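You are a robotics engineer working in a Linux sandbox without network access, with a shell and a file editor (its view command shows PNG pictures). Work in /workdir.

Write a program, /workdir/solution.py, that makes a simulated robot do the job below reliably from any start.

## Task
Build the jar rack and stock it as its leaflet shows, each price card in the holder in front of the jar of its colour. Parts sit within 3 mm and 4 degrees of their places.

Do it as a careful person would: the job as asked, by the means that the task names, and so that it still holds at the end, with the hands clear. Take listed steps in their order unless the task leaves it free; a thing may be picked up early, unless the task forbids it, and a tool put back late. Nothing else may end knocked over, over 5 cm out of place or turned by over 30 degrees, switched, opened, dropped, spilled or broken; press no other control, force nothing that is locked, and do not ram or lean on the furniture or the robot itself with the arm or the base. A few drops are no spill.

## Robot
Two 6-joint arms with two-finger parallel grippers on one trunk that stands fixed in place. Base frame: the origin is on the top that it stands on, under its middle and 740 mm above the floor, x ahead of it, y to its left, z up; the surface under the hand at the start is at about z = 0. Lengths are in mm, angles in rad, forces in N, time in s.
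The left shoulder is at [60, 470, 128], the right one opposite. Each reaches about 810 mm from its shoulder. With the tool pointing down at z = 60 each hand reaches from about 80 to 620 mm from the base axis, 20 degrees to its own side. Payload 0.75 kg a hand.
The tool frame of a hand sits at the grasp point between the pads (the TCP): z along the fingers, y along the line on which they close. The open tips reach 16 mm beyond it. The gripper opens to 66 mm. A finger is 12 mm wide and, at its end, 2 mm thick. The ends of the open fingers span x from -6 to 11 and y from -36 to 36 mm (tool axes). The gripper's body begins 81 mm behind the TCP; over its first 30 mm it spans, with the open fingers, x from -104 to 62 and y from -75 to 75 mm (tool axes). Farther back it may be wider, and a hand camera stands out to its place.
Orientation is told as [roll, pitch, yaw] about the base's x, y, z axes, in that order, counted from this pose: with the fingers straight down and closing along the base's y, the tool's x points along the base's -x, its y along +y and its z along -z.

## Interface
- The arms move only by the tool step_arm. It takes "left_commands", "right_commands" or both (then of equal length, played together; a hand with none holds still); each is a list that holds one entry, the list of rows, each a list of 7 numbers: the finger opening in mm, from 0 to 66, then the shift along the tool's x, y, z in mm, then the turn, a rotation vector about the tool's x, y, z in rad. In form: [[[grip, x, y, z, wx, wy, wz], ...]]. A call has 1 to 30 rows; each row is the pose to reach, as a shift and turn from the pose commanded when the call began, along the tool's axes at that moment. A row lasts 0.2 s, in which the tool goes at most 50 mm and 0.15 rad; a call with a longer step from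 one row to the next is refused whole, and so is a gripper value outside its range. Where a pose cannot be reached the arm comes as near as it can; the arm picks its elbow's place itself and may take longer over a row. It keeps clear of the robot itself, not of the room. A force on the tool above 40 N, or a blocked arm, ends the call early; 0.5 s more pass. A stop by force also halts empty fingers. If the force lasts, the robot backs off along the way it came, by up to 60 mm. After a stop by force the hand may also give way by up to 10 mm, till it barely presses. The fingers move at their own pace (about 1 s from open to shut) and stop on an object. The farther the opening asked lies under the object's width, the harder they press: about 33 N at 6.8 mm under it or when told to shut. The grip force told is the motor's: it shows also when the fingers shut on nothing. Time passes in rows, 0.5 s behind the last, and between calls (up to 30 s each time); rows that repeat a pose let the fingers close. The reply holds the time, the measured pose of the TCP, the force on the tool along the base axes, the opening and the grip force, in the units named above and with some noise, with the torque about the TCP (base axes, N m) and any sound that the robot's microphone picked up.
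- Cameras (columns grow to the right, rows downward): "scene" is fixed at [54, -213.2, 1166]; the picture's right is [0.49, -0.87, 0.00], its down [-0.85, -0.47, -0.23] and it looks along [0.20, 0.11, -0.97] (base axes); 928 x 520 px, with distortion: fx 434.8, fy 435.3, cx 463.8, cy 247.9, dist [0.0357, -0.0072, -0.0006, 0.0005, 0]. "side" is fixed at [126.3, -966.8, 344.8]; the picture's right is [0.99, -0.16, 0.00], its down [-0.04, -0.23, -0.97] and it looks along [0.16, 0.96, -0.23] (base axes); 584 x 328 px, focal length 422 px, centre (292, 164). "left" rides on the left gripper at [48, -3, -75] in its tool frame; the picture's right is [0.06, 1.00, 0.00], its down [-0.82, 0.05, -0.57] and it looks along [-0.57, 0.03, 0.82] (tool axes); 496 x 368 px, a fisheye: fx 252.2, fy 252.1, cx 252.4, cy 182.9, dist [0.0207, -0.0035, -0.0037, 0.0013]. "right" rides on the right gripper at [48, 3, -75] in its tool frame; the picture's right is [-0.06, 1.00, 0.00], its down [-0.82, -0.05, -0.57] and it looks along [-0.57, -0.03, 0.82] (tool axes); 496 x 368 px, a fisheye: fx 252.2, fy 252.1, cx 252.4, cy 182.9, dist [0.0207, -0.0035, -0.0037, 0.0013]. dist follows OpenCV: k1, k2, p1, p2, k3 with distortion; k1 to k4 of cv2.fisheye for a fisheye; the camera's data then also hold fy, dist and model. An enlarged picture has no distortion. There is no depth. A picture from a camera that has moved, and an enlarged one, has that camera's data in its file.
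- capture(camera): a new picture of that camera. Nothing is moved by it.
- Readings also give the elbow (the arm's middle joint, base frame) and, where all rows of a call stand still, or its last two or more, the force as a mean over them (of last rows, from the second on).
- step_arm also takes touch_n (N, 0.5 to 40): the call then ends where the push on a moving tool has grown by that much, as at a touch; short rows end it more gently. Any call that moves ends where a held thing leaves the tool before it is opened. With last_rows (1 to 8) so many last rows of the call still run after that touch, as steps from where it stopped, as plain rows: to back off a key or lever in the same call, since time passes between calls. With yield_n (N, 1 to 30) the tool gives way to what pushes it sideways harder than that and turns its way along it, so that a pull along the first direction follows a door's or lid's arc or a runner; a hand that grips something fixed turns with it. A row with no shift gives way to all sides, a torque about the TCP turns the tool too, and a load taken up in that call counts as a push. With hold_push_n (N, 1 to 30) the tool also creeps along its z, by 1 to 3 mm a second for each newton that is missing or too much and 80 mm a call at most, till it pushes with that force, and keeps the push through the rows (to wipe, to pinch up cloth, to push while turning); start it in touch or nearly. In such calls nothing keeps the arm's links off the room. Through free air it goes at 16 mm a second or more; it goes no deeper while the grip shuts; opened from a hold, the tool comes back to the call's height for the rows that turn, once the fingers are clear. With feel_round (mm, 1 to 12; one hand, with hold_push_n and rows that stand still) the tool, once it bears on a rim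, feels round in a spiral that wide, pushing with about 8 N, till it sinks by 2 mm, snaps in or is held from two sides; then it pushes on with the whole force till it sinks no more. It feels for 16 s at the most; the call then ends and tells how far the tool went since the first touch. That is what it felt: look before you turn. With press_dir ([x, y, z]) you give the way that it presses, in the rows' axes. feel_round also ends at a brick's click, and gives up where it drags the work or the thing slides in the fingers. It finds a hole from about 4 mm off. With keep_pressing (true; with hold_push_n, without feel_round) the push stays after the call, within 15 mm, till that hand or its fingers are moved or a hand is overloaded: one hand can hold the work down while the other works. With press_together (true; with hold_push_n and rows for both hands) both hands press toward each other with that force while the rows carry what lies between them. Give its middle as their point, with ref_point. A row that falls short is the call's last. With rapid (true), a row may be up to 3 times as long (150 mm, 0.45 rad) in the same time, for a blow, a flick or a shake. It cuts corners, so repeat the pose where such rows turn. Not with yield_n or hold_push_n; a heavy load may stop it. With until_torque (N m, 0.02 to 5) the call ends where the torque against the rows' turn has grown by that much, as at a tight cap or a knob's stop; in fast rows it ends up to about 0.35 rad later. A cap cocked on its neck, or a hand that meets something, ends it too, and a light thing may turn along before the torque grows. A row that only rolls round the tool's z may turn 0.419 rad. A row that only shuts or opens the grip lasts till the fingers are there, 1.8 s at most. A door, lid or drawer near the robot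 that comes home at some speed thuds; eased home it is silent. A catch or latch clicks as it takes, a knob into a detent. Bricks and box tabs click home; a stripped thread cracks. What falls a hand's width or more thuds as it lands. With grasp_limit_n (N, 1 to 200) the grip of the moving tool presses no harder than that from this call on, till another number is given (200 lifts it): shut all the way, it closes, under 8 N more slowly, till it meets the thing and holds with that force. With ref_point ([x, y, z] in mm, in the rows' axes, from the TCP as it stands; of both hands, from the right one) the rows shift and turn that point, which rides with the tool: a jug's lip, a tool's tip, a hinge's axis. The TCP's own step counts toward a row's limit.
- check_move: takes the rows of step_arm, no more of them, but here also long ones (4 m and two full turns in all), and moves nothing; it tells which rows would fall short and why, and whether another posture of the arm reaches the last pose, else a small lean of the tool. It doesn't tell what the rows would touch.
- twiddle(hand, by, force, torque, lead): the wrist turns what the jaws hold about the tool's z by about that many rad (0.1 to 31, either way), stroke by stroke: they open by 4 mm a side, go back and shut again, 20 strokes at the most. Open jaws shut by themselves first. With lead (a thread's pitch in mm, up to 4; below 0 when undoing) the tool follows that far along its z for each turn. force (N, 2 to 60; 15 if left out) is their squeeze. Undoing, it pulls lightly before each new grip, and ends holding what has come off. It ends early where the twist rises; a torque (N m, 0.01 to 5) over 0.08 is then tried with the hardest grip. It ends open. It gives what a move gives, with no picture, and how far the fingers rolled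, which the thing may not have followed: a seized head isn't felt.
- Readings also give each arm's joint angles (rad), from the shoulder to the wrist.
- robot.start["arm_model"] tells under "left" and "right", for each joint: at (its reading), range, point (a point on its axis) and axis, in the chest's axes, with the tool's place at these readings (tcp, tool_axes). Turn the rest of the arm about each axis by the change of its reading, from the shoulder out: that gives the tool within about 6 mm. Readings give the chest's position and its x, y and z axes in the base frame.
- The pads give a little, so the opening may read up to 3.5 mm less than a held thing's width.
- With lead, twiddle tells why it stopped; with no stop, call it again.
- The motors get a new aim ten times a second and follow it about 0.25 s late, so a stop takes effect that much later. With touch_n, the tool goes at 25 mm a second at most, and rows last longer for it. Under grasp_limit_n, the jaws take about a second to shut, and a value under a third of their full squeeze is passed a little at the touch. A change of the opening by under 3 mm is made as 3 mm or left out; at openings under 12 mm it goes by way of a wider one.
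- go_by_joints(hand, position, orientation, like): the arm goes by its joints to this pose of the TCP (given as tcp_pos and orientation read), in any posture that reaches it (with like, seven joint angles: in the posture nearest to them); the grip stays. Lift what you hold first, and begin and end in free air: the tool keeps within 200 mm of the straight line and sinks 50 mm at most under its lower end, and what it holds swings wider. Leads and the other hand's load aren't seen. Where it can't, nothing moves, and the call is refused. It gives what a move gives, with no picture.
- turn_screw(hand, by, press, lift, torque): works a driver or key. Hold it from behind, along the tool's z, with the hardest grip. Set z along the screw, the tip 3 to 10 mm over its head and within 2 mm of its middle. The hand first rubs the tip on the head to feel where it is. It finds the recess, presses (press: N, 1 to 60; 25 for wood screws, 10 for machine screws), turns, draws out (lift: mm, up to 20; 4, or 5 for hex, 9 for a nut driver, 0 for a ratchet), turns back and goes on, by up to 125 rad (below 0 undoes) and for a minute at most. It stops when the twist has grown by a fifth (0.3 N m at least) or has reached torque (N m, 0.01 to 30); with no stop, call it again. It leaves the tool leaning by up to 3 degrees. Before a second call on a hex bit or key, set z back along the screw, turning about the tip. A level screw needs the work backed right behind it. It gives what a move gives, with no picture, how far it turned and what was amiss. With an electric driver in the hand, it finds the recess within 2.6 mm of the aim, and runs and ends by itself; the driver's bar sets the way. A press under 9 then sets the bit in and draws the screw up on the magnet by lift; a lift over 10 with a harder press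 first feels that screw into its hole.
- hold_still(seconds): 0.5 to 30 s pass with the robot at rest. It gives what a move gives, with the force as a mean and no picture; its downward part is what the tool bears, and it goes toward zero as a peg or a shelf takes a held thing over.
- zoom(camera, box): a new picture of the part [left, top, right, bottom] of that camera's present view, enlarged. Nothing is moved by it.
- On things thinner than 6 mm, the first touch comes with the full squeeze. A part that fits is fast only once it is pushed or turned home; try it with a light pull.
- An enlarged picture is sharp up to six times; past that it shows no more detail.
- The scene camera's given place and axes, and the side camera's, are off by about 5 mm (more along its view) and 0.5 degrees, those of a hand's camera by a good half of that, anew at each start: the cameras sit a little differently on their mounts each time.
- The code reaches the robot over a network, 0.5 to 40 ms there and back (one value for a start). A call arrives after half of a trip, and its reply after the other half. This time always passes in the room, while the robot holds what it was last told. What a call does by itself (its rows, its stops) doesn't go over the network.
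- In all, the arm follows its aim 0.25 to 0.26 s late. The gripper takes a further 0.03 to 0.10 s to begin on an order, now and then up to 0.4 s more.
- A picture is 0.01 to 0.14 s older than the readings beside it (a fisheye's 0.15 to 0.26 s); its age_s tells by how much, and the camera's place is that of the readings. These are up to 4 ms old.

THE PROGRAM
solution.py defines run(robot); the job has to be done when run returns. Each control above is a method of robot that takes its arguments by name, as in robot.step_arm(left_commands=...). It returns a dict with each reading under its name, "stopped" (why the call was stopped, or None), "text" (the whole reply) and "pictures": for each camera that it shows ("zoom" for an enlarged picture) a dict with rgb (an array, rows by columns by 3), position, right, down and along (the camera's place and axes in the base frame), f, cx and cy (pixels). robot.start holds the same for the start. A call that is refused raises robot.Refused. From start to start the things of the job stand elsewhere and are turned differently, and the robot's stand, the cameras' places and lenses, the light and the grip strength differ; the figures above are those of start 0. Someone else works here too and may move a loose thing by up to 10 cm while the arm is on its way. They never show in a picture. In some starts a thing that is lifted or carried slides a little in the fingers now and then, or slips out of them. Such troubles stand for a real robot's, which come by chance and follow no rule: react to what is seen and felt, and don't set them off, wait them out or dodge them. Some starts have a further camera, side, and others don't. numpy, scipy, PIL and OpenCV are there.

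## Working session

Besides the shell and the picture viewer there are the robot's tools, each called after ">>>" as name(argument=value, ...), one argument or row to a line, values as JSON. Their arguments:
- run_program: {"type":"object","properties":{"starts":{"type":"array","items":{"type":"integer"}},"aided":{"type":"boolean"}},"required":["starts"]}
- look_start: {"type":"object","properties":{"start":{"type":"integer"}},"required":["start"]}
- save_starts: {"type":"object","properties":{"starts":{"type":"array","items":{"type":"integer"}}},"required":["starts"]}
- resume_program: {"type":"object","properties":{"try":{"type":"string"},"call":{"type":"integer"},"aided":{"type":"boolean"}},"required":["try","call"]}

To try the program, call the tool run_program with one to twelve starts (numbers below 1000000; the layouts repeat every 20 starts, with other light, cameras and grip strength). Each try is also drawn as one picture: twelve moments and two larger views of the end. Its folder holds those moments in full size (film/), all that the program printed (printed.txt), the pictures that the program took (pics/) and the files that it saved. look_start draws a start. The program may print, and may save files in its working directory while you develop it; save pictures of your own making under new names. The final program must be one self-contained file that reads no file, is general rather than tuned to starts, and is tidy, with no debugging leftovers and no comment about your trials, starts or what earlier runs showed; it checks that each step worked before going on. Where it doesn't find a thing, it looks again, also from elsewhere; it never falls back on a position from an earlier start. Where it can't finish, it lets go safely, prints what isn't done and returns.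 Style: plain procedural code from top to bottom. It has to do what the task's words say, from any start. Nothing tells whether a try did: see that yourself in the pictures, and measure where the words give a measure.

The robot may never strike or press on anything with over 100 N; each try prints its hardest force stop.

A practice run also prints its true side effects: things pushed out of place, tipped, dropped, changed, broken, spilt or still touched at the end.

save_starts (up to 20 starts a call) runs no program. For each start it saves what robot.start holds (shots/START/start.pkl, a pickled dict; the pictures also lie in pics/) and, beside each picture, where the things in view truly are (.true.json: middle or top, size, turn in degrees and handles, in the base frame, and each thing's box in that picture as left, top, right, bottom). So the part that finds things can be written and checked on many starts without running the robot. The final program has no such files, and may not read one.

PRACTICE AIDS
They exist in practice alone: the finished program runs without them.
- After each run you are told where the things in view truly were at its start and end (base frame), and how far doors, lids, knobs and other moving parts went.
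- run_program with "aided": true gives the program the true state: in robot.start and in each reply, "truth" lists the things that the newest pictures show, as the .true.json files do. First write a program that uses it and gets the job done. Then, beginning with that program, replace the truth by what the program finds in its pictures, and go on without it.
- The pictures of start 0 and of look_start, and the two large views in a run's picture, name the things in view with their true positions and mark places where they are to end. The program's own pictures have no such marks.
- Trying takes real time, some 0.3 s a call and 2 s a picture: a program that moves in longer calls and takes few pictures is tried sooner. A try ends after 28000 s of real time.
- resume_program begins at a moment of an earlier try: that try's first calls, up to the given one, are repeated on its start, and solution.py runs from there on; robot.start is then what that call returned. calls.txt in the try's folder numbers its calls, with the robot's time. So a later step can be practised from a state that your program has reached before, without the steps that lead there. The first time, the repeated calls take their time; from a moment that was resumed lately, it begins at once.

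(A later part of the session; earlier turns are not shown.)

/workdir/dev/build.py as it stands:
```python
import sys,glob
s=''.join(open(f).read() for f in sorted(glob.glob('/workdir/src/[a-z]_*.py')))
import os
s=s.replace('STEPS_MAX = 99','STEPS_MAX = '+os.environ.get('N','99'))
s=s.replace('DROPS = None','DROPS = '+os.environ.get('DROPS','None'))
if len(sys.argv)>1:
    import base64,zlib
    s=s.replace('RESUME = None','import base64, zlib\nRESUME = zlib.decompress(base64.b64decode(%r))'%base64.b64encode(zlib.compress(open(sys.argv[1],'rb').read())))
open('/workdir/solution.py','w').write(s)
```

```bash
cd /workdir; python3 dev/build.py; cat src/c_plan.py; sed -n 1,175p src/a_core.py
```

```text
# ---------------------------------------------------------------- keeping clear

def fixture(low, high, T=np.eye(4)):
    return dict(low=np.array([low]), high=np.array([high]), bounds=np.array([low, high])), T


# The camera's pole, the wall, the leaflet, the next workplace (just beyond this job's things) and the arms' feet.
NEIGHBOUR = flat(0, 385)
LEAFLET = fixture((0, -800, 0), (300, -60, 340), pose((538, 0, 0), turn((0, 0.48, 0))))
ROOM = [fixture((-60, -35, 0), (35, 35, 1200)), fixture((-60, -45, 0), (48, 45, 60)),
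        fixture((750, -1500, 0), (900, 1500, 1200)), LEAFLET,
        fixture((190, 0, 0), (750, 900, 130), NEIGHBOUR), fixture((530, 20, 0), (750, 900, 340), NEIGHBOUR)]
ROOM += [fixture((-200, y - half, 0), (65 + half, y + half, top)) for y in (-470, 470) for half, top in ((102, 96), (45, 175))]


def scenery(without=()):
    return ROOM + [(SHAPES[name], where(name)) for name in THINGS if name not in without]


def distance(middles, radii, bodies):
    """The least distance of each set of balls from the bodies, up to 40 mm."""
    least = np.full(len(middles), 40.)
    for S, T in bodies:
        local = (middles - T[:3, 3]) @ T[:3, :3]
        row, ball = np.nonzero(np.maximum(S['bounds'][0] - local, local - S['bounds'][1]).max(2) < radii + 40)
        if len(row):
            out = np.maximum(S['low'] - local[row, ball, None], local[row, ball, None] - S['high'])
            gaps = norm(out.clip(0), axis=2) + out.max(2).clip(None, 0)
            np.minimum.at(least, row, gaps.min(1) - radii[ball])
    return least


def apart(middles, radii, others, other_radii):
    gaps = cdist(middles.reshape(-1, 3), others) - other_radii
    return (gaps.min(1).reshape(len(middles), -1) - radii).min(1)


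def clearance(hand, Q, gap, bodies, load=np.zeros((0, 3)), other=None, floor=0):
    """How far the arm and its load keep from the bodies, the table, itself and the other arm."""
    middles, radii = arm_balls(links(hand, Q), gap, load)
    upper, arm = len(UPPER_BALLS), len(UPPER_BALLS) + len(FOREARM_BALLS)
    least = np.minimum(distance(middles[:, upper:], radii[upper:], bodies), (middles[..., 2] - radii).min(1) - floor)
    outer = np.r_[arm:len(radii)][radii[arm:] < 30]
    own = norm(middles[:, outer, None] - middles[:, None, :arm - 2], axis=3) - radii[outer, None] - radii[:arm - 2]
    least = np.minimum(least, own.min((1, 2)) + 5)
    if other is not None:
        near = other[1] > 6
        least = np.minimum(least, apart(middles, radii, other[0][near], other[1][near]) - 5)
    return least


def load_of(hand):
    name = held_by(hand)
    return apply(inv(where(hand)) @ where(name), SHAPES[name]['hull']) if name else np.zeros((0, 3))


def between(q0, q1, step):
    count = int(np.ceil(np.abs((q1 - q0) * [600, 550, 450, 260, 260, 150]).sum() / step)) + 1
    return np.linspace(q0, q1, count + 1)


EXITS = ((45, 0), (0, 45), (90, 0), (0, 100), (70, 70), (135, 0), (180, 0))


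def find_path(hand, goal):
    """Joint angles from here to the goal, well clear of everything (two growing trees)."""
    start, gap, load = ARMS[hand]['q'], ARMS[hand]['gap'], load_of(hand)
    bodies, other = scenery([held_by(hand)]), present_balls(OTHER[hand])
    ends = np.array([start, goal])
    end_room = clearance(hand, ends, gap, bodies, load, other, 45) - 1.5
    end_points = apply(links(hand, ends)[:, 5], np.vstack([np.eye(3) * 100, -UP * 200]))

    def free(q0, q1):
        Q = between(q0, q1, 22)
        points = apply(links(hand, Q)[:, 5], np.vstack([np.eye(3) * 100, -UP * 200]))
        away = norm(points[:, None] - end_points, axis=3).max(2)
        need = np.minimum(26, (end_room + 0.2 * away).min(1))
        return all((clearance(hand, Q[k], gap, bodies, load, other, 45) > need[k]).all()
                   for k in (np.s_[2::5], np.arange(len(Q)) % 5 != 2) if len(Q[k]))

    trees = [[(start, [start])], [(goal, [goal])]]
    path = [start, goal] if free(start, goal) else None
    for attempt in range(900):
        if path:
            break
        tree, far = trees[attempt % 2], trees[1 - attempt % 2]
        if attempt < 2 * len(EXITS):
            up, back = EXITS[attempt // 2]
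            aim = solve(hand, shifted(links(hand, tree[0][0])[0, 5] @ pose((0, 0, -back)), UP * up))[0][0]
        else:
            aim = start + (goal - start) * RANDOM.random() + RANDOM.normal([0, -0.3, -0.1, 0, 0, 0], 0.45)
        aim = aim.clip(LOW + 0.2, HIGH - 0.1)
        q, way = min(tree, key=lambda node: norm(node[0] - aim))
        stride = 1 if attempt < 2 * len(EXITS) else np.exp(RANDOM.uniform(-2.2, 0))
        aim = q + (aim - q) * min(1, stride / (norm(aim - q) + 1e-9))
        if free(q, aim):
            tree.append((aim, way + [aim]))
            for q, rest in sorted(far, key=lambda node: norm(node[0] - aim))[:2]:
                if not path and free(aim, q):
                    path = (way + [aim] + rest[::-1])[::1 - 2 * (attempt % 2)]
    if not path:
        return None
    short = [0]
    while short[-1] < len(path) - 1:
        short.append(next(j for j in range(len(path) - 1, short[-1], -1)
                          if j == short[-1] + 1 or free(path[short[-1]], path[j])))
    return [path[i] for i in short]


# ---------------------------------------------------------------- choosing grips

def make_grips(name):
    """Poses of the hand on a part, with a cost for each that grows with its lean and its offset."""
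    x, y = np.eye(3)[:2]
    spots = {'panel': [((0, 20, 70), x, 0), ((0, 5, 66), x, 0.2), ((0, 38, 72), x, 0.3), ((0, 62, 72), x, 0.8),
                       ((0, 64, 110), x, 1.2), ((0, 64, 150), x, 1.6)],
             'shelf': [((s, 0, z), y, abs(s) / 24 + cost) for s in (0, -PITCH, PITCH) for z, cost in ((12, -2), (15, 0))],
             'sign': [((s, 0, 38), y, abs(s) / 40) for s in (0, -25, 25, -50, 50, -80, 80, -105, 105)],
             'card': [((s, 0, z), y, (s / 15) ** 2 + cost) for s in (0, -12, 12, -18, 18) for z, cost in ((25, 0), (34, 0.7), (38, 2.3))],
             'jar': [((0, 0, z), turn(UP * a) @ x, cost) for a in np.arange(12) * 15 * DEG for z, cost in ((36, 0), (49, 1.5))]}[kind(name)]
    leans = {'panel': 75, 'shelf': 45, 'sign': 60, 'card': 53, 'jar': 53}[kind(name)]
    grips, costs = [], []
    for (spot, closing, cost), lean, flip in itertools.product(spots, np.arange(-10, 11) * 7.5, (1, -1)):
        along = turn(closing * lean * DEG) @ -UP
        grip = pose(spot - 7 * along, np.c_[np.cross(closing * flip, along), closing * flip, along])
        if abs(lean) <= leans and distance(apply(grip, PALM[:, :3])[None], PALM[:, 3], [(SHAPES[name], np.eye(4))])[0] > 7:
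            grips.append(grip)
            costs.append(cost + (lean / 35) ** 2)
    return np.array(grips), np.array(costs)


def make_fallen_grips(name):
    """Poses of the hand on a part that lies on its side or upside down, with their costs."""
    x, y = np.eye(3)[:2]
    spots, sides = {'panel': ([(0, 64, z) for z in (112, 130, 150)], [(y, x), (y, -x)]),
                    'shelf': ([(s, 0, 6) for s in (-36, 36, 0, -PITCH, PITCH)], [(y, UP)]),
                    'sign': ([(s, 0, 27.5) for s in (0, -30, 30, -60, 60, -88, 88)], [(UP, y), (UP, -y)]),
                    'card': ([(s, 0, 17) for s in (-14, 14, 0)], [(UP, y), (UP, -y)]),
                    'jar': ([(0, 0, 22), (0, 0, 14)], spin(2, np.arange(24) * 15 * DEG)[:, :2, :3])}[kind(name)]
    depths, leans = ([13], (-15, 0, 15)) if kind(name) == 'jar' else ((8, 3, 0.3), range(-40, 41, 10))
    grips, costs = [], []
    for i, (closing, inward), depth, lean, flip in itertools.product(range(len(spots)), sides, depths, leans, (1, -1)):
        along = turn(closing * lean * DEG) @ inward
        grips.append(pose(spots[i] + (depth - 16) * along, np.c_[np.cross(closing * flip, along), closing * flip, along]))
        costs.append(0.7 * i + 3 - depth / 3 + (lean / 14) ** 2)
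    return np.array(grips), np.array(costs)


def style(name, hold):
    """How a part is gripped: in the usual way, or as it has come to lie after a fall."""
    usual = -hold[2, 2] > 0.42 if kind(name) in STANDS_ALONE else abs(hold[int(kind(name) != 'panel'), 1]) > 0.7
    return kind(name) if usual else 'fallen ' + kind(name)


GRIPS = {how + kind(name): make(name) for how, make in (('', make_grips), ('fallen ', make_fallen_grips))
         for name in ('panel 1', 'shelf 1', 'sign', 'red card', 'red jar')}
BACK_OFF = pose((0, 0, -45))
RETREAT = np.array([np.eye(4), pose((0, 0, -20)), BACK_OFF])
RELAY_COST = 5
STANDS_ALONE = ('shelf', 'jar')
SHUNNED = {hand: [] for hand in SIDE}  # joint angles at which the present step has met with a setback


def way_cost(hand, gap, ways, bodies, least=-1):
    """The cost of ways (candidates by steps by hand poses): infinite where blocked or out of reach."""
    Q, ok = solve(hand, ways)
    Q, ok = Q.reshape(*ways.shape[:2], 6), ok.reshape(ways.shape[:2]).all(1)
    cost = np.full(len(ways), np.inf)
    if ok.any():
        room = clearance(hand, Q[ok].reshape(-1, 6), gap, bodies, floor=1.5)
        room = room.reshape(ok.sum(), -1).min(1)
        limit = np.minimum(Q[ok] - LOW, HIGH - Q[ok]).min((1, 2))
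        cost[ok] = 4 * np.exp(-room / 4) + 3 * np.exp(-limit / 0.07) + 3 * np.exp((LOW[2] - Q[ok, :, 2].min(1)) / 0.2)
        cost[ok] += sum(8 * np.exp(-norm(Q[ok] - q, axis=2).min(1) / 0.3) for q in SHUNNED[hand])
        cost[ok] += np.where((room > least) & (np.ptp(Q[ok], axis=1).max(1) < 1), 0, np.inf)
    return cost


def take_cost(hand, name, T, grips):
    """The cost of taking a part that stands at T with each of the grips."""
    at, lift = T @ grips, UP * LIFT[kind(name)]
    ways = np.stack([at @ BACK_OFF, at @ pose((0, 0, -20)), at, shifted(at, lift / 2), shifted(at, lift)], 1)
    k = style(name, grips[0])
    return way_cost(hand, OPENING[k], ways, scenery([name]), -1 if k == kind(name) else -2.5)


def stations(name, seat):
    """A part's poses on its way into a seat: brought there, hovering, and where it is let go."""
    k = kind(name)
    return np.array([seat @ pose(shift) for shift in (ENTRY[k], UP * (RIMS[k][0] + 5), UP * max(0, LAST_AIM[k]))])


def turned_seats(name, seat):
    return [seat @ flat(0, 0, 0, a) for a in (np.arange(24) * 15 * DEG if kind(name) == 'jar' else [0])]


def seat_cost(hand, name, seat, grips, least=-1):
    """The cost of seating a part with each of the grips, and the best turn of the seat for each."""
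    seats = np.array(turned_seats(name, seat))
    at = seats[None, :, None] @ stations(name, np.eye(4)) @ grips[:, None, None]
    ways = np.concatenate([at, at[:, :, 2:] @ BACK_OFF], 2).reshape(-1, 4, 4, 4)
    _, first, same = np.unique(ways[:, 2].round(1).reshape(-1, 16) + 0., axis=0, return_index=True, return_inverse=True)
    cost = way_cost(hand, OPENING[kind(name)], ways[first], scenery([name]), least)[same].reshape(len(grips), -1)
    return cost.min(1) + (0 if style(name, grips[0]) == kind(name) else np.inf), seats[cost.argmin(1)]


def grips_fit(name, first, second):
    """Whether two hands can hold a part at once, and each back off from it."""
    for one, two in ((first, second), (second, first)):
        a, b = (hand_balls(OPENING[style(name, grip)]) for grip in (one, two))
        if apart(apply(one @ RETREAT, a[:, :3]), a[:, 3], apply(two, b[:, :3]), b[:, 3]).min() < 6:
            return False
    return True


def random_poses(count, low, high, tilt):
    T = spin(2, RANDOM.uniform(0, 2 * np.pi, count))
    return shifted(T @ spin(0, RANDOM.normal(0, tilt, count)) @ spin(1, RANDOM.normal(0, tilt, count)),
                   RANDOM.uniform(low, high, (count, 3)))


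def arms_fit(angles, gaps):
    """Whether each arm's way keeps clear of the other arm at its start, truly and as the motors tell."""
    for hand, (frames, least) in itertools.product(SIDE, ((links, 0), (chain, 10))):
        (way, radii), (other, _) = (arm_balls(frames(arm, angles[arm]), gaps[arm]) for arm in (hand, OTHER[hand]))
        k = radii > least
        room = apart(way[:, k], radii[k], other[0, k], radii[k])
        if room.min() < 5 + 0.7 * least or room[-1] < 25:
            return False
    return True


def meeting(name, giver, given, taken):
    """A pose in the air where one hand can pass a part to the other, and each can leave; or None."""
    holds, bodies = {giver: given, OTHER[giver]: taken}, scenery([name])
    gaps = {hand: OPENING[style(name, hold)] for hand, hold in holds.items()}
    count, tilt = (2000, 0.35) if style(name, given) == kind(name) else (8000, 1.3)
    T = random_poses(count, (170, -130, 170), (460, 130, 340), tilt) @ pose(-(given + taken)[:3, 3] / 2)
    angles, cost = {}, 0.37 * (1 - T[:, 2, 2]) / tilt ** 2
    for hand, hold in holds.items():
        Q, ok = solve(hand, T[:, None] @ hold @ np.r_[RETREAT, [pose((0, 0, -100))]])
        angles[hand] = Q = Q.reshape(-1, 4, 6)
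        cost += np.where(ok.reshape(-1, 4).all(1), np.exp(-np.minimum(Q - LOW, HIGH - Q) / 0.2).sum((1, 2)) / 2, np.inf)
    for i in np.argsort(cost)[:min(40, np.isfinite(cost).sum())]:
        Q, part = {hand: angles[hand][i] for hand in SIDE}, [(SHAPES[name], T[i])]
        if (apply(T[i], SHAPES[name]['hull'])[:, 2].min() > 70
                and distance(apply(T[i:i + 1], SHAPES[name]['hull']), np.zeros(len(SHAPES[name]['hull'])), bodies)[0] > 30
                and all(clearance(hand, Q[hand], gaps[hand], bodies, floor=45).min() > 25 for hand in SIDE)
                and all(clearance(hand, Q[hand][-1], gaps[hand], part)[0] > 15 for hand in SIDE) and arms_fit(Q, gaps)):
            return T[i]
    return None


def plan_pass(name, giver, givens, give_cost, seat):
    """The cheapest pair of grips, and a meeting pose, for passing a part on: so that the other hand
    can seat it, or else so that it can pass it back."""
    grips, cost = GRIPS[kind(name)]
    for onward in (seat_cost(OTHER[giver], name, seat, grips)[0], 25):
        total, tried = give_cost[:, None] + cost + onward, 0
        for point, least in (((0, 0, 7, 1), 20), ((0, 0, -90, 1), 115)):
            total[cdist(givens @ point, grips @ point) < least] = np.inf
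        for flat_index in np.argsort(total, axis=None)[:min(2000, np.isfinite(total).sum())]:
            i, j = np.unravel_index(flat_index, total.shape)
            if tried < 20 and grips_fit(name, givens[i], grips[j]):
                tried += 1
                T = meeting(name, giver, givens[i], grips[j])
                if T is not None:
                    return total[i, j], givens[i], grips[j], T
    return np.inf, None, None, None


def plan_rest(name, hand, grip, seat=None):
    """A free place on the table for a held part; with a seat, one from which it can be brought there."""
    grips, cost = GRIPS[kind(name)]
    bodies, hull = scenery([name]), SHAPES[name]['hull']
    spots = random_poses(4000, (110, -420, 0), (540, 420, 0), 0)
    spots = spots[solve(hand, spots @ pose(ENTRY[kind(name)]) @ grip)[1]]
    spots = spots[distance(apply(spots, hull), np.zeros(len(hull)), bodies) > 28][:500]
    at = spots[:, None] @ stations(name, np.eye(4)) @ grip
    total = way_cost(hand, OPENING[kind(name)], np.concatenate([at, at[:, 2:] @ BACK_OFF], 1), bodies)
    if seat is not None:
        onward = {server: cost + seat_cost(server, name, seat, grips)[0] for server in SIDE}
        server = min(SIDE, key=lambda server: onward[server].min())
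        best = np.argsort(onward[server])[:60]
        order = np.argsort(total + norm(spots[:, :3, 3] - shoulder(server), axis=1) / 60)
        total[order[30:]] = np.inf
        for i in order[:30]:
            total[i] += (onward[server][best] + take_cost(server, name, spots[i], grips[best])).min()
    return spots[total.argmin()] if np.isfinite(total).any() else None


def plan_take(name, T, seat, grips, cost):
    """The hand and grip to take a part with: straight to its seat if that is easy, else by a relay."""
    taking = {hand: cost + take_cost(hand, name, T, grips) for hand in SIDE}
    options = []
    for hand in SIDE:
        if np.isfinite(taking[hand]).any():
            total = taking[hand] + seat_cost(hand, name, seat, grips)[0]
            options.append((total.min(), hand, grips[total.argmin()]))
    if options and min(option[0] for option in options) > RELAY_COST:
        for _, hand, _ in list(options):
            if style(name, grips[0]) in STANDS_ALONE:
                options.append((taking[hand].min() + RELAY_COST + 2, hand, grips[taking[hand].argmin()]))
            else:
                total, grip, _, _ = plan_pass(name, hand, grips, taking[hand], seat)
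                options.append((total + RELAY_COST, hand, grip))
    return min(options, key=lambda option: option[0], default=(np.inf, None, None))
"""Builds the sweet jar rack and stocks it, in the order of its leaflet.

One Kalman filter holds the places of the parts, of the cameras and the arms' errors. It is fed
by fitting the parts' edges to pictures. Moves are planned against the same model of the table.
Lengths are in mm, angles in rad. A part's origin is the middle of its foot; its front is -y.
"""
import itertools

import cv2
import numpy as np
from scipy.spatial.distance import cdist
from scipy.spatial.transform import Rotation

SIDE = {'left': -1, 'right': 1}
OTHER = {'left': 'right', 'right': 'left'}
UP = np.array([0., 0., 1.])
DEG = np.pi / 180
RANDOM = np.random.default_rng(0)


class Setback(Exception):
    """A step did not work; the parts are looked for again and the step is tried anew."""


class NoWay(Setback):
    """No free way was found; nothing has moved."""


# ---------------------------------------------------------------- geometry

def turn(vector):
    return cv2.Rodrigues(np.array(vector, float))[0]


def turn_of(R):
    return Rotation.from_matrix(R[..., :3, :3]).as_rotvec()


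def pose(p=(0, 0, 0), R=np.eye(3)):
    T = np.eye(4)
    T[:3, :3], T[:3, 3] = R, p
    return T


def flat(x, y, z=0, yaw=0):
    return pose((x, y, z), turn(UP * yaw))


def shifted(T, shift):
    T = T.copy()
    T[..., :3, 3] += shift
    return T


def nudge(d, pivot=np.zeros(3)):
    """The pose change of a turn d[:3] about the pivot and a shift d[3:]."""
    R = turn(d[:3])
    return pose(pivot - R @ pivot + d[3:], R)


def apply(T, points):
    return points @ np.swapaxes(T[..., :3, :3], -1, -2) + T[..., None, :3, 3]


def corners(low, high):
    return np.array(list(itertools.product(*zip(low, high))))


def twist(R, p):
    """Maps a small turn and shift at p, along the axes R, to a turn and shift at the origin."""
    return np.block([[R, np.zeros((3, 3))], [np.cross(p, R.T).T, R]])


def spin(axis, angles, offset=(0, 0, 0)):
    T = np.tile(pose(offset), (len(angles), 1, 1))
    i, j = (axis + 1) % 3, (axis + 2) % 3
    T[:, i, i] = T[:, j, j] = np.cos(angles)
    T[:, j, i], T[:, i, j] = np.sin(angles), -np.sin(angles)
    return T


inv, norm = np.linalg.inv, np.linalg.norm


# ---------------------------------------------------------------- the parts

COLOURS = {'orange': (230, 115, 40), 'teal': (56, 98, 103), 'wood': (186, 160, 124),
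           'red': (220, 85, 85), 'yellow': (240, 205, 40), 'green': (95, 185, 120),
           'blue': (70, 125, 220), 'purple': (150, 110, 205), 'pink': (240, 160, 200)}
GREYS = {'white': 3, 'table': 2, 'dark': 1, 'glass': 0}
MATERIALS = list(COLOURS) + list(GREYS)
ROWS = {'shelf 2': ('purple', 'pink', 'blue'), 'shelf 1': ('red', 'yellow', 'green')}
SWEETS = ROWS['shelf 2'] + ROWS['shelf 1']
CARDS, JARS = ([colour + what for colour in SWEETS] for what in (' card', ' jar'))
SOCKET_X, BASE_TOP, SHELF_TOP, PITCH, RING_Y, HOLDER_Y = 122.1, 14.1, 7.2, 72, 5.1, -24.6
STEPS = {'shelf 1': (-43.6, 33.8), 'shelf 2': (20.4, 87.8)}


def prism(outline, axis, low, high, material):
    """A convex piece: its planes, and its edges with the normals of the faces that meet there."""
    A, B = (np.insert(np.array(outline, float), axis, level, 1) for level in sorted((low, high)))
    A1, B1, n, along = np.roll(A, -1, 0), np.roll(B, -1, 0), len(A), np.eye(3)[axis]
    sides = np.cross(A1 - A, along)
    sides *= (np.sign((sides * (A - A.mean(0))).sum(1)) / norm(sides, axis=1))[:, None]
    normals = np.vstack([sides, -along, along])
    return dict(normal=normals, offset=(normals * np.vstack([A, A[0], B[0]])).sum(1),
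                start=np.vstack([A, B, A]), end=np.vstack([A1, B1, B]), face1=np.vstack([sides] * 3),
                face2=np.vstack([[-along] * n, [along] * n, np.roll(sides, 1, 0)]),
                low=A.min(0)[None], high=B.max(0)[None], material=[MATERIALS.index(material)])


def box(x0, x1, y0, y1, z0, z1, material):
    return prism([(x0, y0), (x1, y0), (x1, y1), (x0, y1)], 2, z0, z1, material)


def disc(x, y, radius, z0, z1, material):
    a = np.arange(24) * np.pi / 12
    return prism(np.c_[x + radius * np.cos(a), y + radius * np.sin(a)], 2, z0, z1, material)


def socket(x, y, half_x, half_y, wall, funnel, z0, z1, material):
    return [prism([(c + s * h, z0), (c + s * (h + wall), z0), (c + s * (h + wall), z1),
                   (c + s * (h + funnel), z1), (c + s * h, z1 - 1.5 * funnel)],
                  axis, c2 - h2 - wall, c2 + h2 + wall, material)
            for s in (-1, 1) for axis, c, h, c2, h2 in ((1, x, half_x, y, half_y), (0, y, half_y, x, half_x))]


def tab(y0, y1, z0, z1, bevel):
    outline = [(y0, z0), (y1, z0), (y1, z1 - bevel), (y1 - bevel, z1), (y0 + bevel, z1), (y0, z1 - bevel)]
    return prism(outline, 0, -4, 4, 'orange')


def shape(pieces):
    """Joins convex pieces, and sets sample points along their edges every 1.5 mm."""
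    S = {key: np.concatenate([p[key] for p in pieces]) for key in pieces[0]}
    planes = np.array([len(p['offset']) for p in pieces])
    length = norm(S['end'] - S['start'], axis=1)
    counts = np.maximum(1, (length / 1.5).astype(int))
    edge = np.repeat(np.arange(len(counts)), counts)
    part = np.concatenate([(np.arange(c) + 0.5) / c for c in counts])
    span = (S['end'] - S['start'])[edge]
    S.update(first=np.cumsum(planes) - planes, piece=np.repeat(np.arange(len(pieces)), planes),
             point=S['start'][edge] + span * part[:, None], tangent=span / length[edge, None],
             face1=S['face1'][edge], face2=S['face2'][edge], inset=np.minimum(part, 1 - part) * length[edge],
             paint=np.repeat(S['material'], 3 * (planes - 2))[edge], rank=np.arange(len(edge)) * 0.618034 % 1,
             edge=edge, bounds=np.array([S['low'].min(0), S['high'].max(0)]))
    hull, gaps = [], norm(S['point'], axis=1) + 100
    while gaps.max() > 13:
        hull.append(S['point'][gaps.argmax()])
        gaps = np.minimum(gaps, norm(S['point'] - hull[-1], axis=1))
    S['hull'] = np.array(hull)
    return S


def make_shapes():
    base = [box(-145, 145, -85.4, 85.4, 0, BASE_TOP, 'dark'), box(-110, 110, -82.6, -76, BASE_TOP, 17, 'orange')]
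    panel = [box(-4, 4, -75, 75, 0, 33.8, 'orange'), box(-4, 4, -11.4, 75, 33.8, 87.8, 'orange'),
             box(-4, 4, 52.8, 75, 87.8, 164.8, 'orange'), tab(52.8, 61.2, 164.8, 187, 2.5), tab(66.5, 75, 164.8, 187, 2.5)]
    panel += [tab(y - 12, y + 12, z, z + 14, 3) for y, z in STEPS.values()]
    shelf = [box(-117.2, 117.2, -29, 29, 0, SHELF_TOP, 'white')]
    sign = [box(-140, 140, -1.9, 1.9, 9.6, 55, 'teal'), box(-117.3, 117.3, -1.9, 1.9, 0, 9.6, 'teal')]
    panel_stand = [box(-59.8, 59.8, -82.7, 82.7, 0, 10, 'wood')]
    for s in (-1, 1):
        base += socket(s * SOCKET_X, 0, 4.1, 75.1, 4.3, 1.6, BASE_TOP, 30, 'dark')
        shelf += [box(s * 126.8, s * 140, -29, 29, 0, SHELF_TOP, 'white')]
        shelf += [box(s * 117.2, s * 126.8, t * 12.8, t * 29, 0, SHELF_TOP, 'white') for t in (-1, 1)]
        sign += [box(s * 126.7, s * 140, -1.9, 1.9, 0, 9.6, 'teal')]
        panel_stand += socket(s * 35, 0, 4.5, 75.5, 3.8, 1.5, 10, 26.2, 'wood')
    card_stand = [box(-102.3, 102.3, -35.3, 35.3, 0, 8, 'wood')]
    for s in (-1, 0, 1):
        shelf += [disc(s * PITCH, RING_Y, 24.1, SHELF_TOP, 13.5, 'white')]
        shelf += socket(s * PITCH, HOLDER_Y, 25.5, 1.2, 3.1, 0.9, SHELF_TOP, 17.5, 'white')
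        card_stand += [box(s * 68 - 29.3, s * 68 + 29.3, y - 5.2, y + 5.2, 8, 17.4, 'wood') for y in (-22.3, 22.3)]
    pieces = {'base': base, 'panel': panel, 'shelf': shelf, 'sign': sign, 'panel stand': panel_stand,
              'sign stand': [box(-70, 70, -21.9, 21.9, 0, 8, 'wood'), box(-60, 60, -13.3, 13.3, 8, 22.5, 'wood')],
```

```bash
cd /workdir; sed -n 175,215p src/a_core.py; cd dev; OMP_NUM_THREADS=1 python3 tf2.py '032_start1/f0635*' '032_start3/f0925*' '032_start5/f0708*' '032_start7/f0679*' '032_start9/f0594*' '032_start10/f0699*'
```

```text
              'sign stand': [box(-70, 70, -21.9, 21.9, 0, 8, 'wood'), box(-60, 60, -13.3, 13.3, 8, 22.5, 'wood')],
              'card stand': card_stand}
    for colour in SWEETS:
        pieces[colour + ' jar'] = [disc(0, 0, 20.3, 47.4, 60, colour), disc(0, 0, 20, 0, 47.4, 'glass')]
        pieces[colour + ' card'] = [box(-24.9, 24.9, -0.8, 0.8, 0, 34, colour)]
    shapes = {name: shape(p) for name, p in pieces.items()}
    for jar in JARS:
        shapes[jar]['inset'] += 2  # a round rim has no corners to keep away from
    for name in ('panel', 'shelf'):
        shapes[name + ' 1'] = shapes[name + ' 2'] = shapes.pop(name)
    return shapes


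SHAPES = make_shapes()


def kind(name):
    return name if 'stand' in name else next(k for k in ('base', 'panel', 'shelf', 'sign', 'card', 'jar') if k in name)


def make_seats():
    """The parts in the leaflet's order, each with what it rests on and its pose there."""
    seats = {'panel 2': ('base', flat(-SOCKET_X, 0, BASE_TOP)), 'panel 1': ('base', flat(SOCKET_X, 0, BASE_TOP))}
    seats.update({shelf: ('base', flat(0, y, BASE_TOP + z)) for shelf, (y, z) in STEPS.items()})
    seats['sign'] = ('base', flat(0, 63.85, BASE_TOP + 155.2))
    for (what, y), shelf, i in itertools.product(((' card', HOLDER_Y), (' jar', RING_Y)), ROWS, range(3)):
        seats[ROWS[shelf][i] + what] = (shelf, flat((i - 1) * PITCH, y, SHELF_TOP))
    return seats


SEATS = make_seats()

# Per kind of part: its width in the fingers, the opening for taking it, the heights over its seat at
# which it can catch, where it is brought first (seen from the seat), how far it is lifted when taken,
# and the height over its seat to which the soft arm is aimed last.
WIDTH = {'panel': 8, 'shelf': 58, 'sign': 4, 'card': 1.6, 'jar': 40.6,
         'fallen panel': 22.2, 'fallen shelf': 58, 'fallen sign': 55, 'fallen card': 34, 'fallen jar': 40}
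OPENING = {'panel': 26, 'shelf': 66, 'sign': 24, 'card': 15, 'jar': 56,
           'fallen panel': 40, 'fallen shelf': 66, 'fallen sign': 66, 'fallen card': 48, 'fallen jar': 56}
RIMS = {'panel': (16,), 'shelf': (14,), 'sign': (31.7, 9.6), 'card': (10.3,), 'jar': (6.3,)}
ENTRY = {'panel': (0, 0, 50), 'shelf': (0, -9, 44), 'sign': (0, 0, 62), 'card': (0, 0, 30), 'jar': (0, 0, 62)}
   0    2 find pink jar 0.31/11 0.00/0 0.00/0 0.35/40 0.68/23 0.60/15 0.77/19 0.86/16
   0    2 twins [ 54. 126. 134.  60.]
   0    2 find pink jar 0.88/16
032_start1/f0635.pkl True 2 None [ 402. -444.   24.] [ 0.27 -0.95 -0.17] 2s
   0    3 find yellow jar 0.14/23 0.00/19 0.00/19 0.37/30 0.71/7 0.90/9 0.00/0
032_start3/f0925.pkl False 2 None [   0.    0. -470.] [0. 0. 1.] 1s
   0    5 find red jar 0.14/18 0.00/0 0.00/0 0.12/24 0.49/12 0.93/14 0.58/11 0.83/15
   0    5 twins [164. 300. 303. 167.]
   0    5 find red jar 0.93/14
032_start5/f0708.pkl True 2 None [ 189. -420.   24.] [ 0.53 -0.85 -0.  ] 2s
   0    6 find yellow jar 0.36/21 0.36/7 0.00/3 0.35/29 0.94/7 0.85/14 0.00/0
   0    6 twins [316. 134. 131. 315.]
   0    6 find yellow jar 0.64/7
032_start7/f0679.pkl True 2 None [ 220. -263.   20.] [ 0.5  -0.84  0.19] 2s
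   0    8 find pink jar 0.61/24 0.00/0 0.00/0 0.07/35 0.69/18 0.90/12 0.69/9 0.67/1
   0    8 twins [138. 139. 140. 141.]
   0    8 find pink jar 0.91/12
032_start9/f0594.pkl True 2 None [ 304. -420.   17.] [ 0.02  1.   -0.02] 2s
   0   10 find red jar 0.12/27 0.29/17 0.00/16 0.16/39 0.82/9 0.94/9 0.42/20 0.65/17
032_start10/f0699.pkl False 2 None [  -0.   -0. -470.] [-0. -0.  1.] 2s
```

View /workdir/pics/a.png

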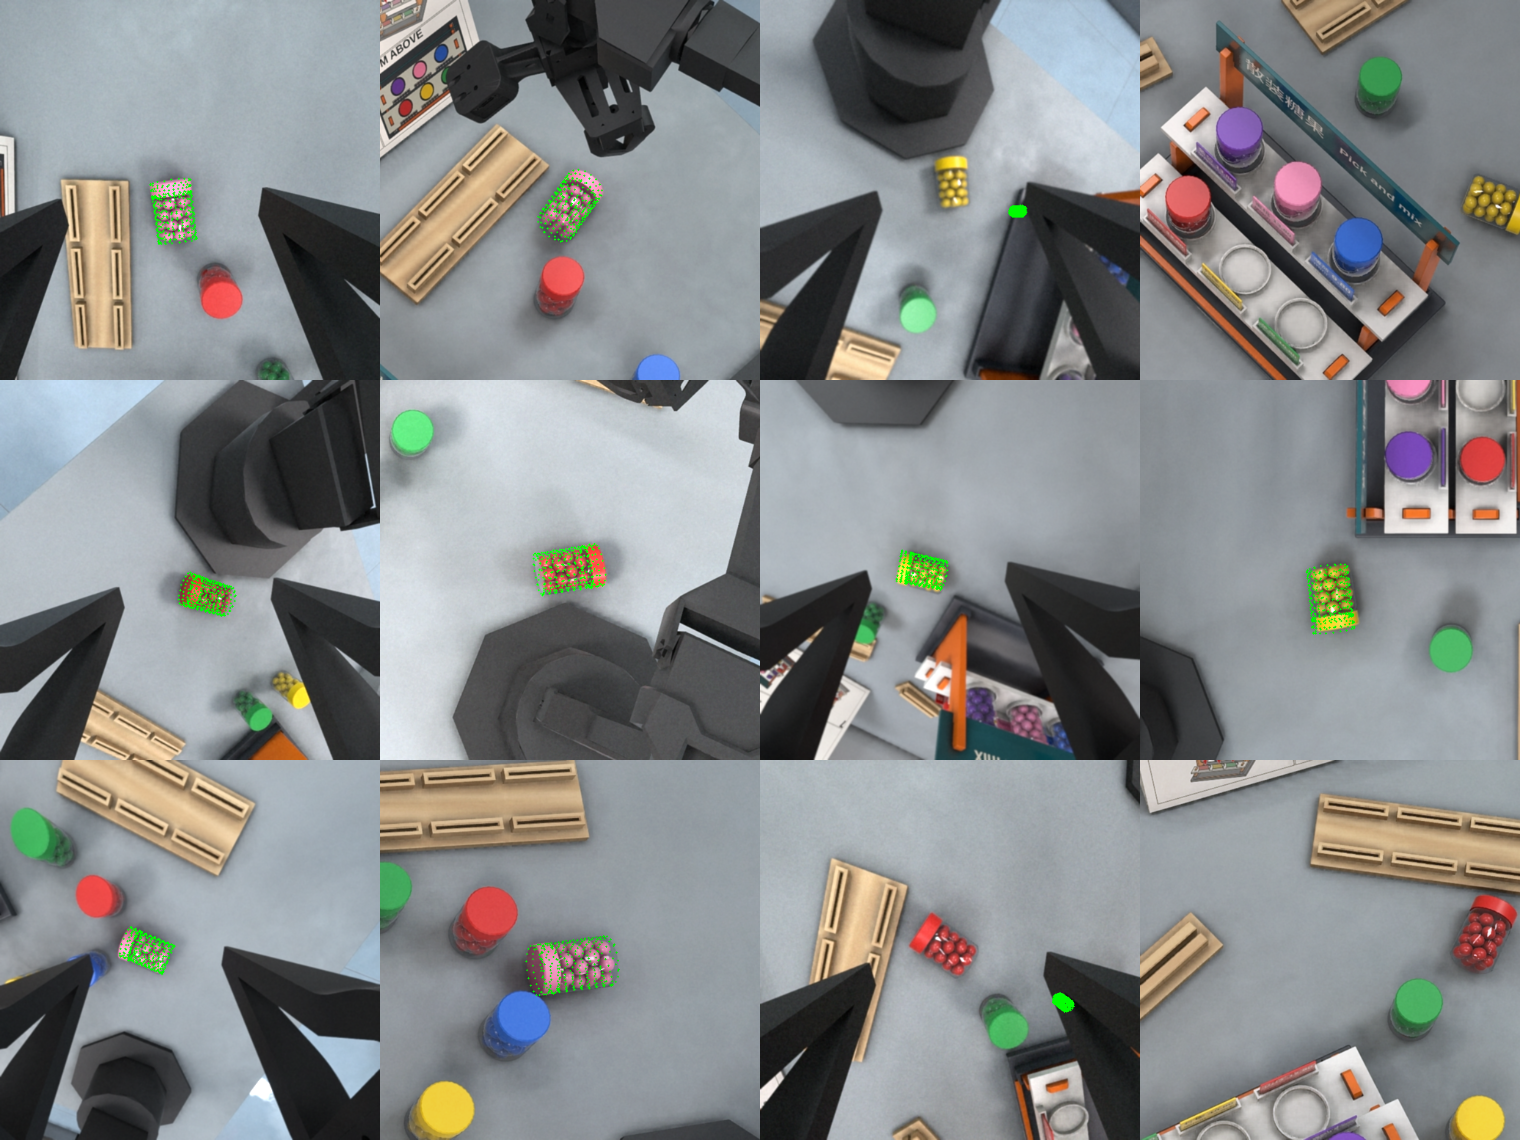

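```bash
cd /workdir; sed -n 215,300p src/a_core.py; cat src/d_move.py; cat dev/ed.py
```

```text
ENTRY = {'panel': (0, 0, 50), 'shelf': (0, -9, 44), 'sign': (0, 0, 62), 'card': (0, 0, 30), 'jar': (0, 0, 62)}
LIFT = {'panel': 55, 'shelf': 55, 'sign': 50, 'card': 55, 'jar': 80}
LAST_AIM = {'panel': -5, 'shelf': -5, 'sign': -5, 'card': 4.5, 'jar': -2}


# ---------------------------------------------------------------- the filter's state

ARM_ERRORS = {'foot': [0.015] * 3 + [3] * 3, 'joints': [0.015, 0.02, 0.025, 0.05, 0.05, 0.05],
              'tool': [0.004] * 3 + [0.6] * 3, 'play': [0.004] * 3 + [0.8] * 3, 'camera': [0.008] * 3 + [3] * 3}
BLOCKS = ['scene'] + [hand + ' ' + error for hand in SIDE for error in ARM_ERRORS] + list(SHAPES)
AT = {name: slice(6 * i, 6 * i + 6) for i, name in enumerate(BLOCKS)}
STATE = np.zeros(6 * len(BLOCKS))
COVARIANCE = np.eye(len(STATE))
THINGS = {}  # name -> its parent (None, a hand or a thing), its pose there, and the pivot of its errors
LOST = set()  # things that are not where the filter holds them to be
TAKEN_FROM = {}  # part -> what it last stood on, and its pose there
ARMS = {}  # hand -> its readings, its last command and its camera's data


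def reset(block, sigma):
    at = AT[block]
    STATE[at] = COVARIANCE[at] = COVARIANCE[:, at] = 0
    COVARIANCE[at, at] = np.diag(np.square(sigma))


def loosen(block, sigma):
    COVARIANCE[AT[block], AT[block]] += np.diag(np.square(sigma))


def relax(block, sigma, kept):
    """Lets an error fade to the kept share, and be replaced by a new one."""
    at = AT[block]
    STATE[at] *= kept
    COVARIANCE[at] *= kept
    COVARIANCE[:, at] *= kept
    loosen(block, np.array(sigma) * np.sqrt(1 - kept ** 2))


def put(name, parent, local, sigma):
    THINGS[name] = dict(parent=parent, local=local, sigma=sigma, pivot=np.zeros(3) if parent in SIDE else local[:3, 3])
    reset(name, sigma)


def held_by(hand):
    return next((name for name, thing in THINGS.items() if thing['parent'] == hand), None)


def locate(name):
    """The pose of a thing or a hand, and how it moves with the filter's state."""
    J = np.zeros((6, len(STATE)))
    if name is None:
        return np.eye(4), J
    if name in SIDE:
        frames = links(name, ARMS[name]['q'])[0]
        T = frames[5]
        J[:, AT[name + ' foot']] = twist(np.eye(3), shoulder(name))
        J[:, AT[name + ' tool']] = J[:, AT[name + ' play']] = twist(T[:3, :3], T[:3, 3])
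        for i, (F, axis) in enumerate(zip(frames, AXES)):
            J[:, AT[name + ' joints'].start + i] = twist(F[:3, :3], F[:3, 3])[:, axis] * (SIDE[name] if axis == 2 else 1)
        return T, J
    thing = THINGS[name]
    T, J = locate(thing['parent'])
    J[:, AT[name]] = twist(T[:3, :3], apply(T, thing['pivot'][None])[0])
    return T @ nudge(STATE[AT[name]], thing['pivot']) @ thing['local'], J


def where(name):
    if name in THINGS:
        thing = THINGS[name]
        return where(thing['parent']) @ nudge(STATE[AT[name]], thing['pivot']) @ thing['local']
    return locate(name)[0]


def hull_of(*names):
    return np.vstack([apply(where(name), SHAPES[name]['hull']) for name in names])


# ---------------------------------------------------------------- the arms

AXES = (2, 1, 1, 2, 1, 2)
UPPER_ARM, ELBOW_BEND, FOREARM, WRIST = 305.94, 0.1974, 300., 199.8
LOW = np.array([-2.2, -1.7, 0.4, -2.9, 0.25, -2.9])
HIGH = np.array([2.2, 1.19, 2.95, 2.9, 2.1, 2.9])
HAND_DOWN = np.diag([-1., 1., -1.])




# ---------------------------------------------------------------- moving

FRICTION = np.array([2.8, 2, 6, 2.2, 2.2, 2.6]) / 1000
ASTRAY = np.array([0.05, 0.05, 0.05, 4, 4, 3])


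def note(reply):
    """Takes the readings from a reply. An arm that has moved has new play in its joints."""
    for hand in SIDE:
        arm = ARMS.setdefault(hand, {})
        R = Rotation.from_euler('xyz', reply[hand + '_orientation']).as_matrix() @ HAND_DOWN
        read = pose(reply[hand + '_tcp_pos'], R)
        coarse, fine = np.delete(reply[hand + '_joint angles'], 2), unchain(hand, read)[0]
        q = fine if np.abs(fine - coarse).max() < 0.1 else coarse
        relax(hand + ' play', ARM_ERRORS['play'], np.exp(-np.abs(q - arm.get('q', q)).sum()))
        arm.update(q=q, read=read, gap=reply[hand + '_finger_gap'])
    return reply


def begin(start):
    THINGS.clear()
    reset('scene', [0.01] * 3 + [5, 5, 8])
    for hand, error in itertools.product(SIDE, ARM_ERRORS):
        reset(hand + ' ' + error, ARM_ERRORS[error])
    note(start)
    for camera in ('scene', *SIDE):
        picture = start['pictures'][camera]
        mounted_on = ARMS[camera]['read'] if camera in SIDE else np.eye(4)
        CAMERAS[camera] = dict(lens(picture), mount=inv(mounted_on) @ given_pose(picture))
        balance(camera, picture['rgb'])
    for arm in ARMS.values():
        arm.update(command=arm['read'], opening=min(arm['gap'], 66), style='card', anchored=False)


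def straight(start, end, step):
    """Poses along the straight way, no farther apart than the step."""
    shift, turned = (end - start)[:3, 3], turn_of(end @ inv(start))
    count = int(max(norm(shift), 330 * norm(turned)) / step) + 1
    return [pose(start[:3, 3] + t * shift, turn(t * turned) @ start[:3, :3]) for t in np.arange(1, count + 1) / count]


def drop(hand):
    """Notes that a hand has lost its part, which is to be looked for right under it."""
    name = held_by(hand)
    T = where(name)
    put(name, None, shifted(T, -UP * apply(T, SHAPES[name]['hull'])[:, 2].min()), ASTRAY)
    LOST.add(name)
    raise Setback('the %s has slipped out of the fingers' % name)


def send(robot, hand, poses, **options):
    """Plays poses of the hand, as the motors tell them."""
    arm = ARMS[hand]
    poses = np.concatenate([straight(a, b, 48) for a, b in zip([arm['command'], *poses], poses)])
    while len(poses):
        steps = inv(arm['command']) @ poses[:29]
        turns = turn_of(steps)
        count = np.argmax(np.r_[norm(turns, axis=1) > 2.6, True])
        rows = np.c_[np.full(len(steps), arm['opening']), steps[:, :3, 3], turns][:count].tolist()
        reply = note(robot.step_arm(**{hand + '_commands': [rows + rows[-1:]]}, **options))
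        arm['command'], poses = poses[count - 1], poses[count:]
        trace_move(hand, reply, count)  # dev
        if reply['stopped'] or 'out of reach' in reply['text'] or norm((arm['read'] - arm['command'])[:3, 3]) > 45:
            arm.update(command=arm['read'], anchored=False, trim=-lead(arm['q'], 0))
            for holder in SIDE:
                if held_by(holder) and holder + ' hand): the held thing left the tool' in reply['text']:
                    drop(holder)
            raise Setback('the %s hand was stopped on its way' % hand)


def grip(robot, hand, opening, **options):
    ARMS[hand]['opening'] = opening
    send(robot, hand, [ARMS[hand]['command']], **options)


def lead(q, sense):
    """How far the soft joints have to be aimed ahead: for the arm's weight, and for their friction."""
    elbow, forearm = UPPER_ARM * np.sin(q[1] + ELBOW_BEND), FOREARM * np.sin(q[1] + q[2])
    sag = np.array([0, 68 * elbow + 28 * forearm, 28 * forearm, 0, 0, 0]) / 1e6
    return (FRICTION + [0, 0.5 * abs(sag[1]), 0, 0, 0, 0]) * sense - sag


def steer(robot, hand, Q, learning):
    """Leads the joints through the rows of angles, and learns from what they leave over."""
    arm, aims, sense = ARMS[hand], [], 0
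    for q, before in zip(Q, [arm['q'], *Q]):
        sense = np.clip(sense + (q - before) / 0.0012, -1, 1)
        arm['trim'] = arm['trim'] * np.exp(-np.abs(q - before).sum() / 1.5)
        aims.append(q + lead(q, sense) + arm['trim'])
    trace_steer(hand, Q, aims, sense)  # dev
    send(robot, hand, chain(hand, aims)[:, 5])
    trace_steer(hand, None, learning)  # dev
    arm['trim'] = arm['trim'] + learning * (Q[-1] - arm['q'])


def miss(hand, target):
    """How far the hand is off the target, in mm, counting its turn as well."""
    T = where(hand)
    return max(norm((T - target)[:3, 3] * [1, 1, 0.5]), 90 * norm(turn_of(target @ inv(T))))


def glide(robot, hand, target, within=1.0, tries=1, step=8, learning=0.6):
    """Goes straight to the target, and again while the hand is not near enough."""
    for _ in range(tries):
        if miss(hand, target) > within:
            steer(robot, hand, solve(hand, straight(where(hand), target, step))[0], learning)


def go_by_joints(robot, hand, q):
    T = chain(hand, q)[0, 5]
    note(robot.go_by_joints(hand=hand, position=T[:3, 3].tolist(), like=np.insert(q, 2, 0).tolist(),
                            orientation=Rotation.from_matrix(T[:3, :3] @ HAND_DOWN).as_euler('xyz').tolist()))
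    ARMS[hand].update(command=T, anchored=True, trim=np.zeros(6))


def travel(robot, hand, target):
    """Takes the hand through free air to the target."""
    Q, ok = solve(hand, target)
    path = find_path(hand, Q[0]) if ok[0] else None
    if path is None:
        raise NoWay('no free way for the %s hand' % hand)
    rows = []
    for q0, q1 in zip(path, path[1:]):
        Q = between(q0, q1, 3)
        T = chain(hand, Q)[:, 5]
        length = np.r_[0, np.cumsum(np.maximum(norm(np.diff(T[:, :3, 3], axis=0), axis=1) / 30,
                                               norm(turn_of(inv(T[:-1]) @ T[1:]), axis=1) / 0.11))]
        ease = np.linspace(0, 1, int(1.2 * length[-1]) + 3)[1:]
        ease -= 0.2 * np.sin(2 * np.pi * ease) / (2 * np.pi)
        rows += list(q0 + (q1 - q0) * np.interp(ease * length[-1], length, np.linspace(0, 1, len(Q)))[:, None])
    steer(robot, hand, rows, 0.6)


def parking(hand, heading=1.1):
    return flat(*shoulder(hand)[:2], 0, -SIDE[hand] * heading) @ pose((270, 0, 290), HAND_DOWN)


def park(robot, hand, heading=1.1):
    if miss(hand, parking(hand, heading)) > 40:
        travel(robot, hand, parking(hand, heading))
    if not ARMS[hand]['anchored']:
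        go_by_joints(robot, hand, ARMS[hand]['q'])


def rise(robot):
    """Lifts both hands from where they start and swings them out of the scene camera's way."""
    for hand in SIDE:
        T = ARMS[hand]['read']
        inward = (shoulder(hand) - T[:3, 3]) * [1, 1, 0]
        send(robot, hand, straight(T, shifted(T, UP * max(0, 340 - T[2, 3]) + inward * max(0, 1 - 430 / norm(inward))), 25))
    for hand in SIDE:
        go_by_joints(robot, hand, unchain(hand, shifted(parking(hand), UP * 30))[0])
import glob
def rep(a,b,n=1):
    fs=[f for f in glob.glob('/workdir/src/*.py') if a in open(f).read()]
    assert len(fs)==1,(len(fs),a[:80])
    s=open(fs[0]).read(); assert n==0 or s.count(a)==n,(s.count(a),a[:80])
    open(fs[0],'w').write(s.replace(a,b))
def fun(name,new):
    """replace a top-level function"""
    import re
    for f in glob.glob('/workdir/src/[a-y]_*.py'):
        s=open(f).read(); m=re.search(r'^def %s\(.*?(?=^\S|\Z)'%name,s.replace('\n\n\n','\n\n\n'),re.S|re.M) if ('\ndef %s('%name) in s else None
        if m:
            i=s.index('\ndef %s('%name)+1; j=s.find('\n\n\n',i); j=len(s)-1 if j<0 else j
            open(f,'w').write(s[:i]+new.strip('\n')+s[j:] if new else s[:i-2]+s[j+1:]); return
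    raise KeyError(name)
```

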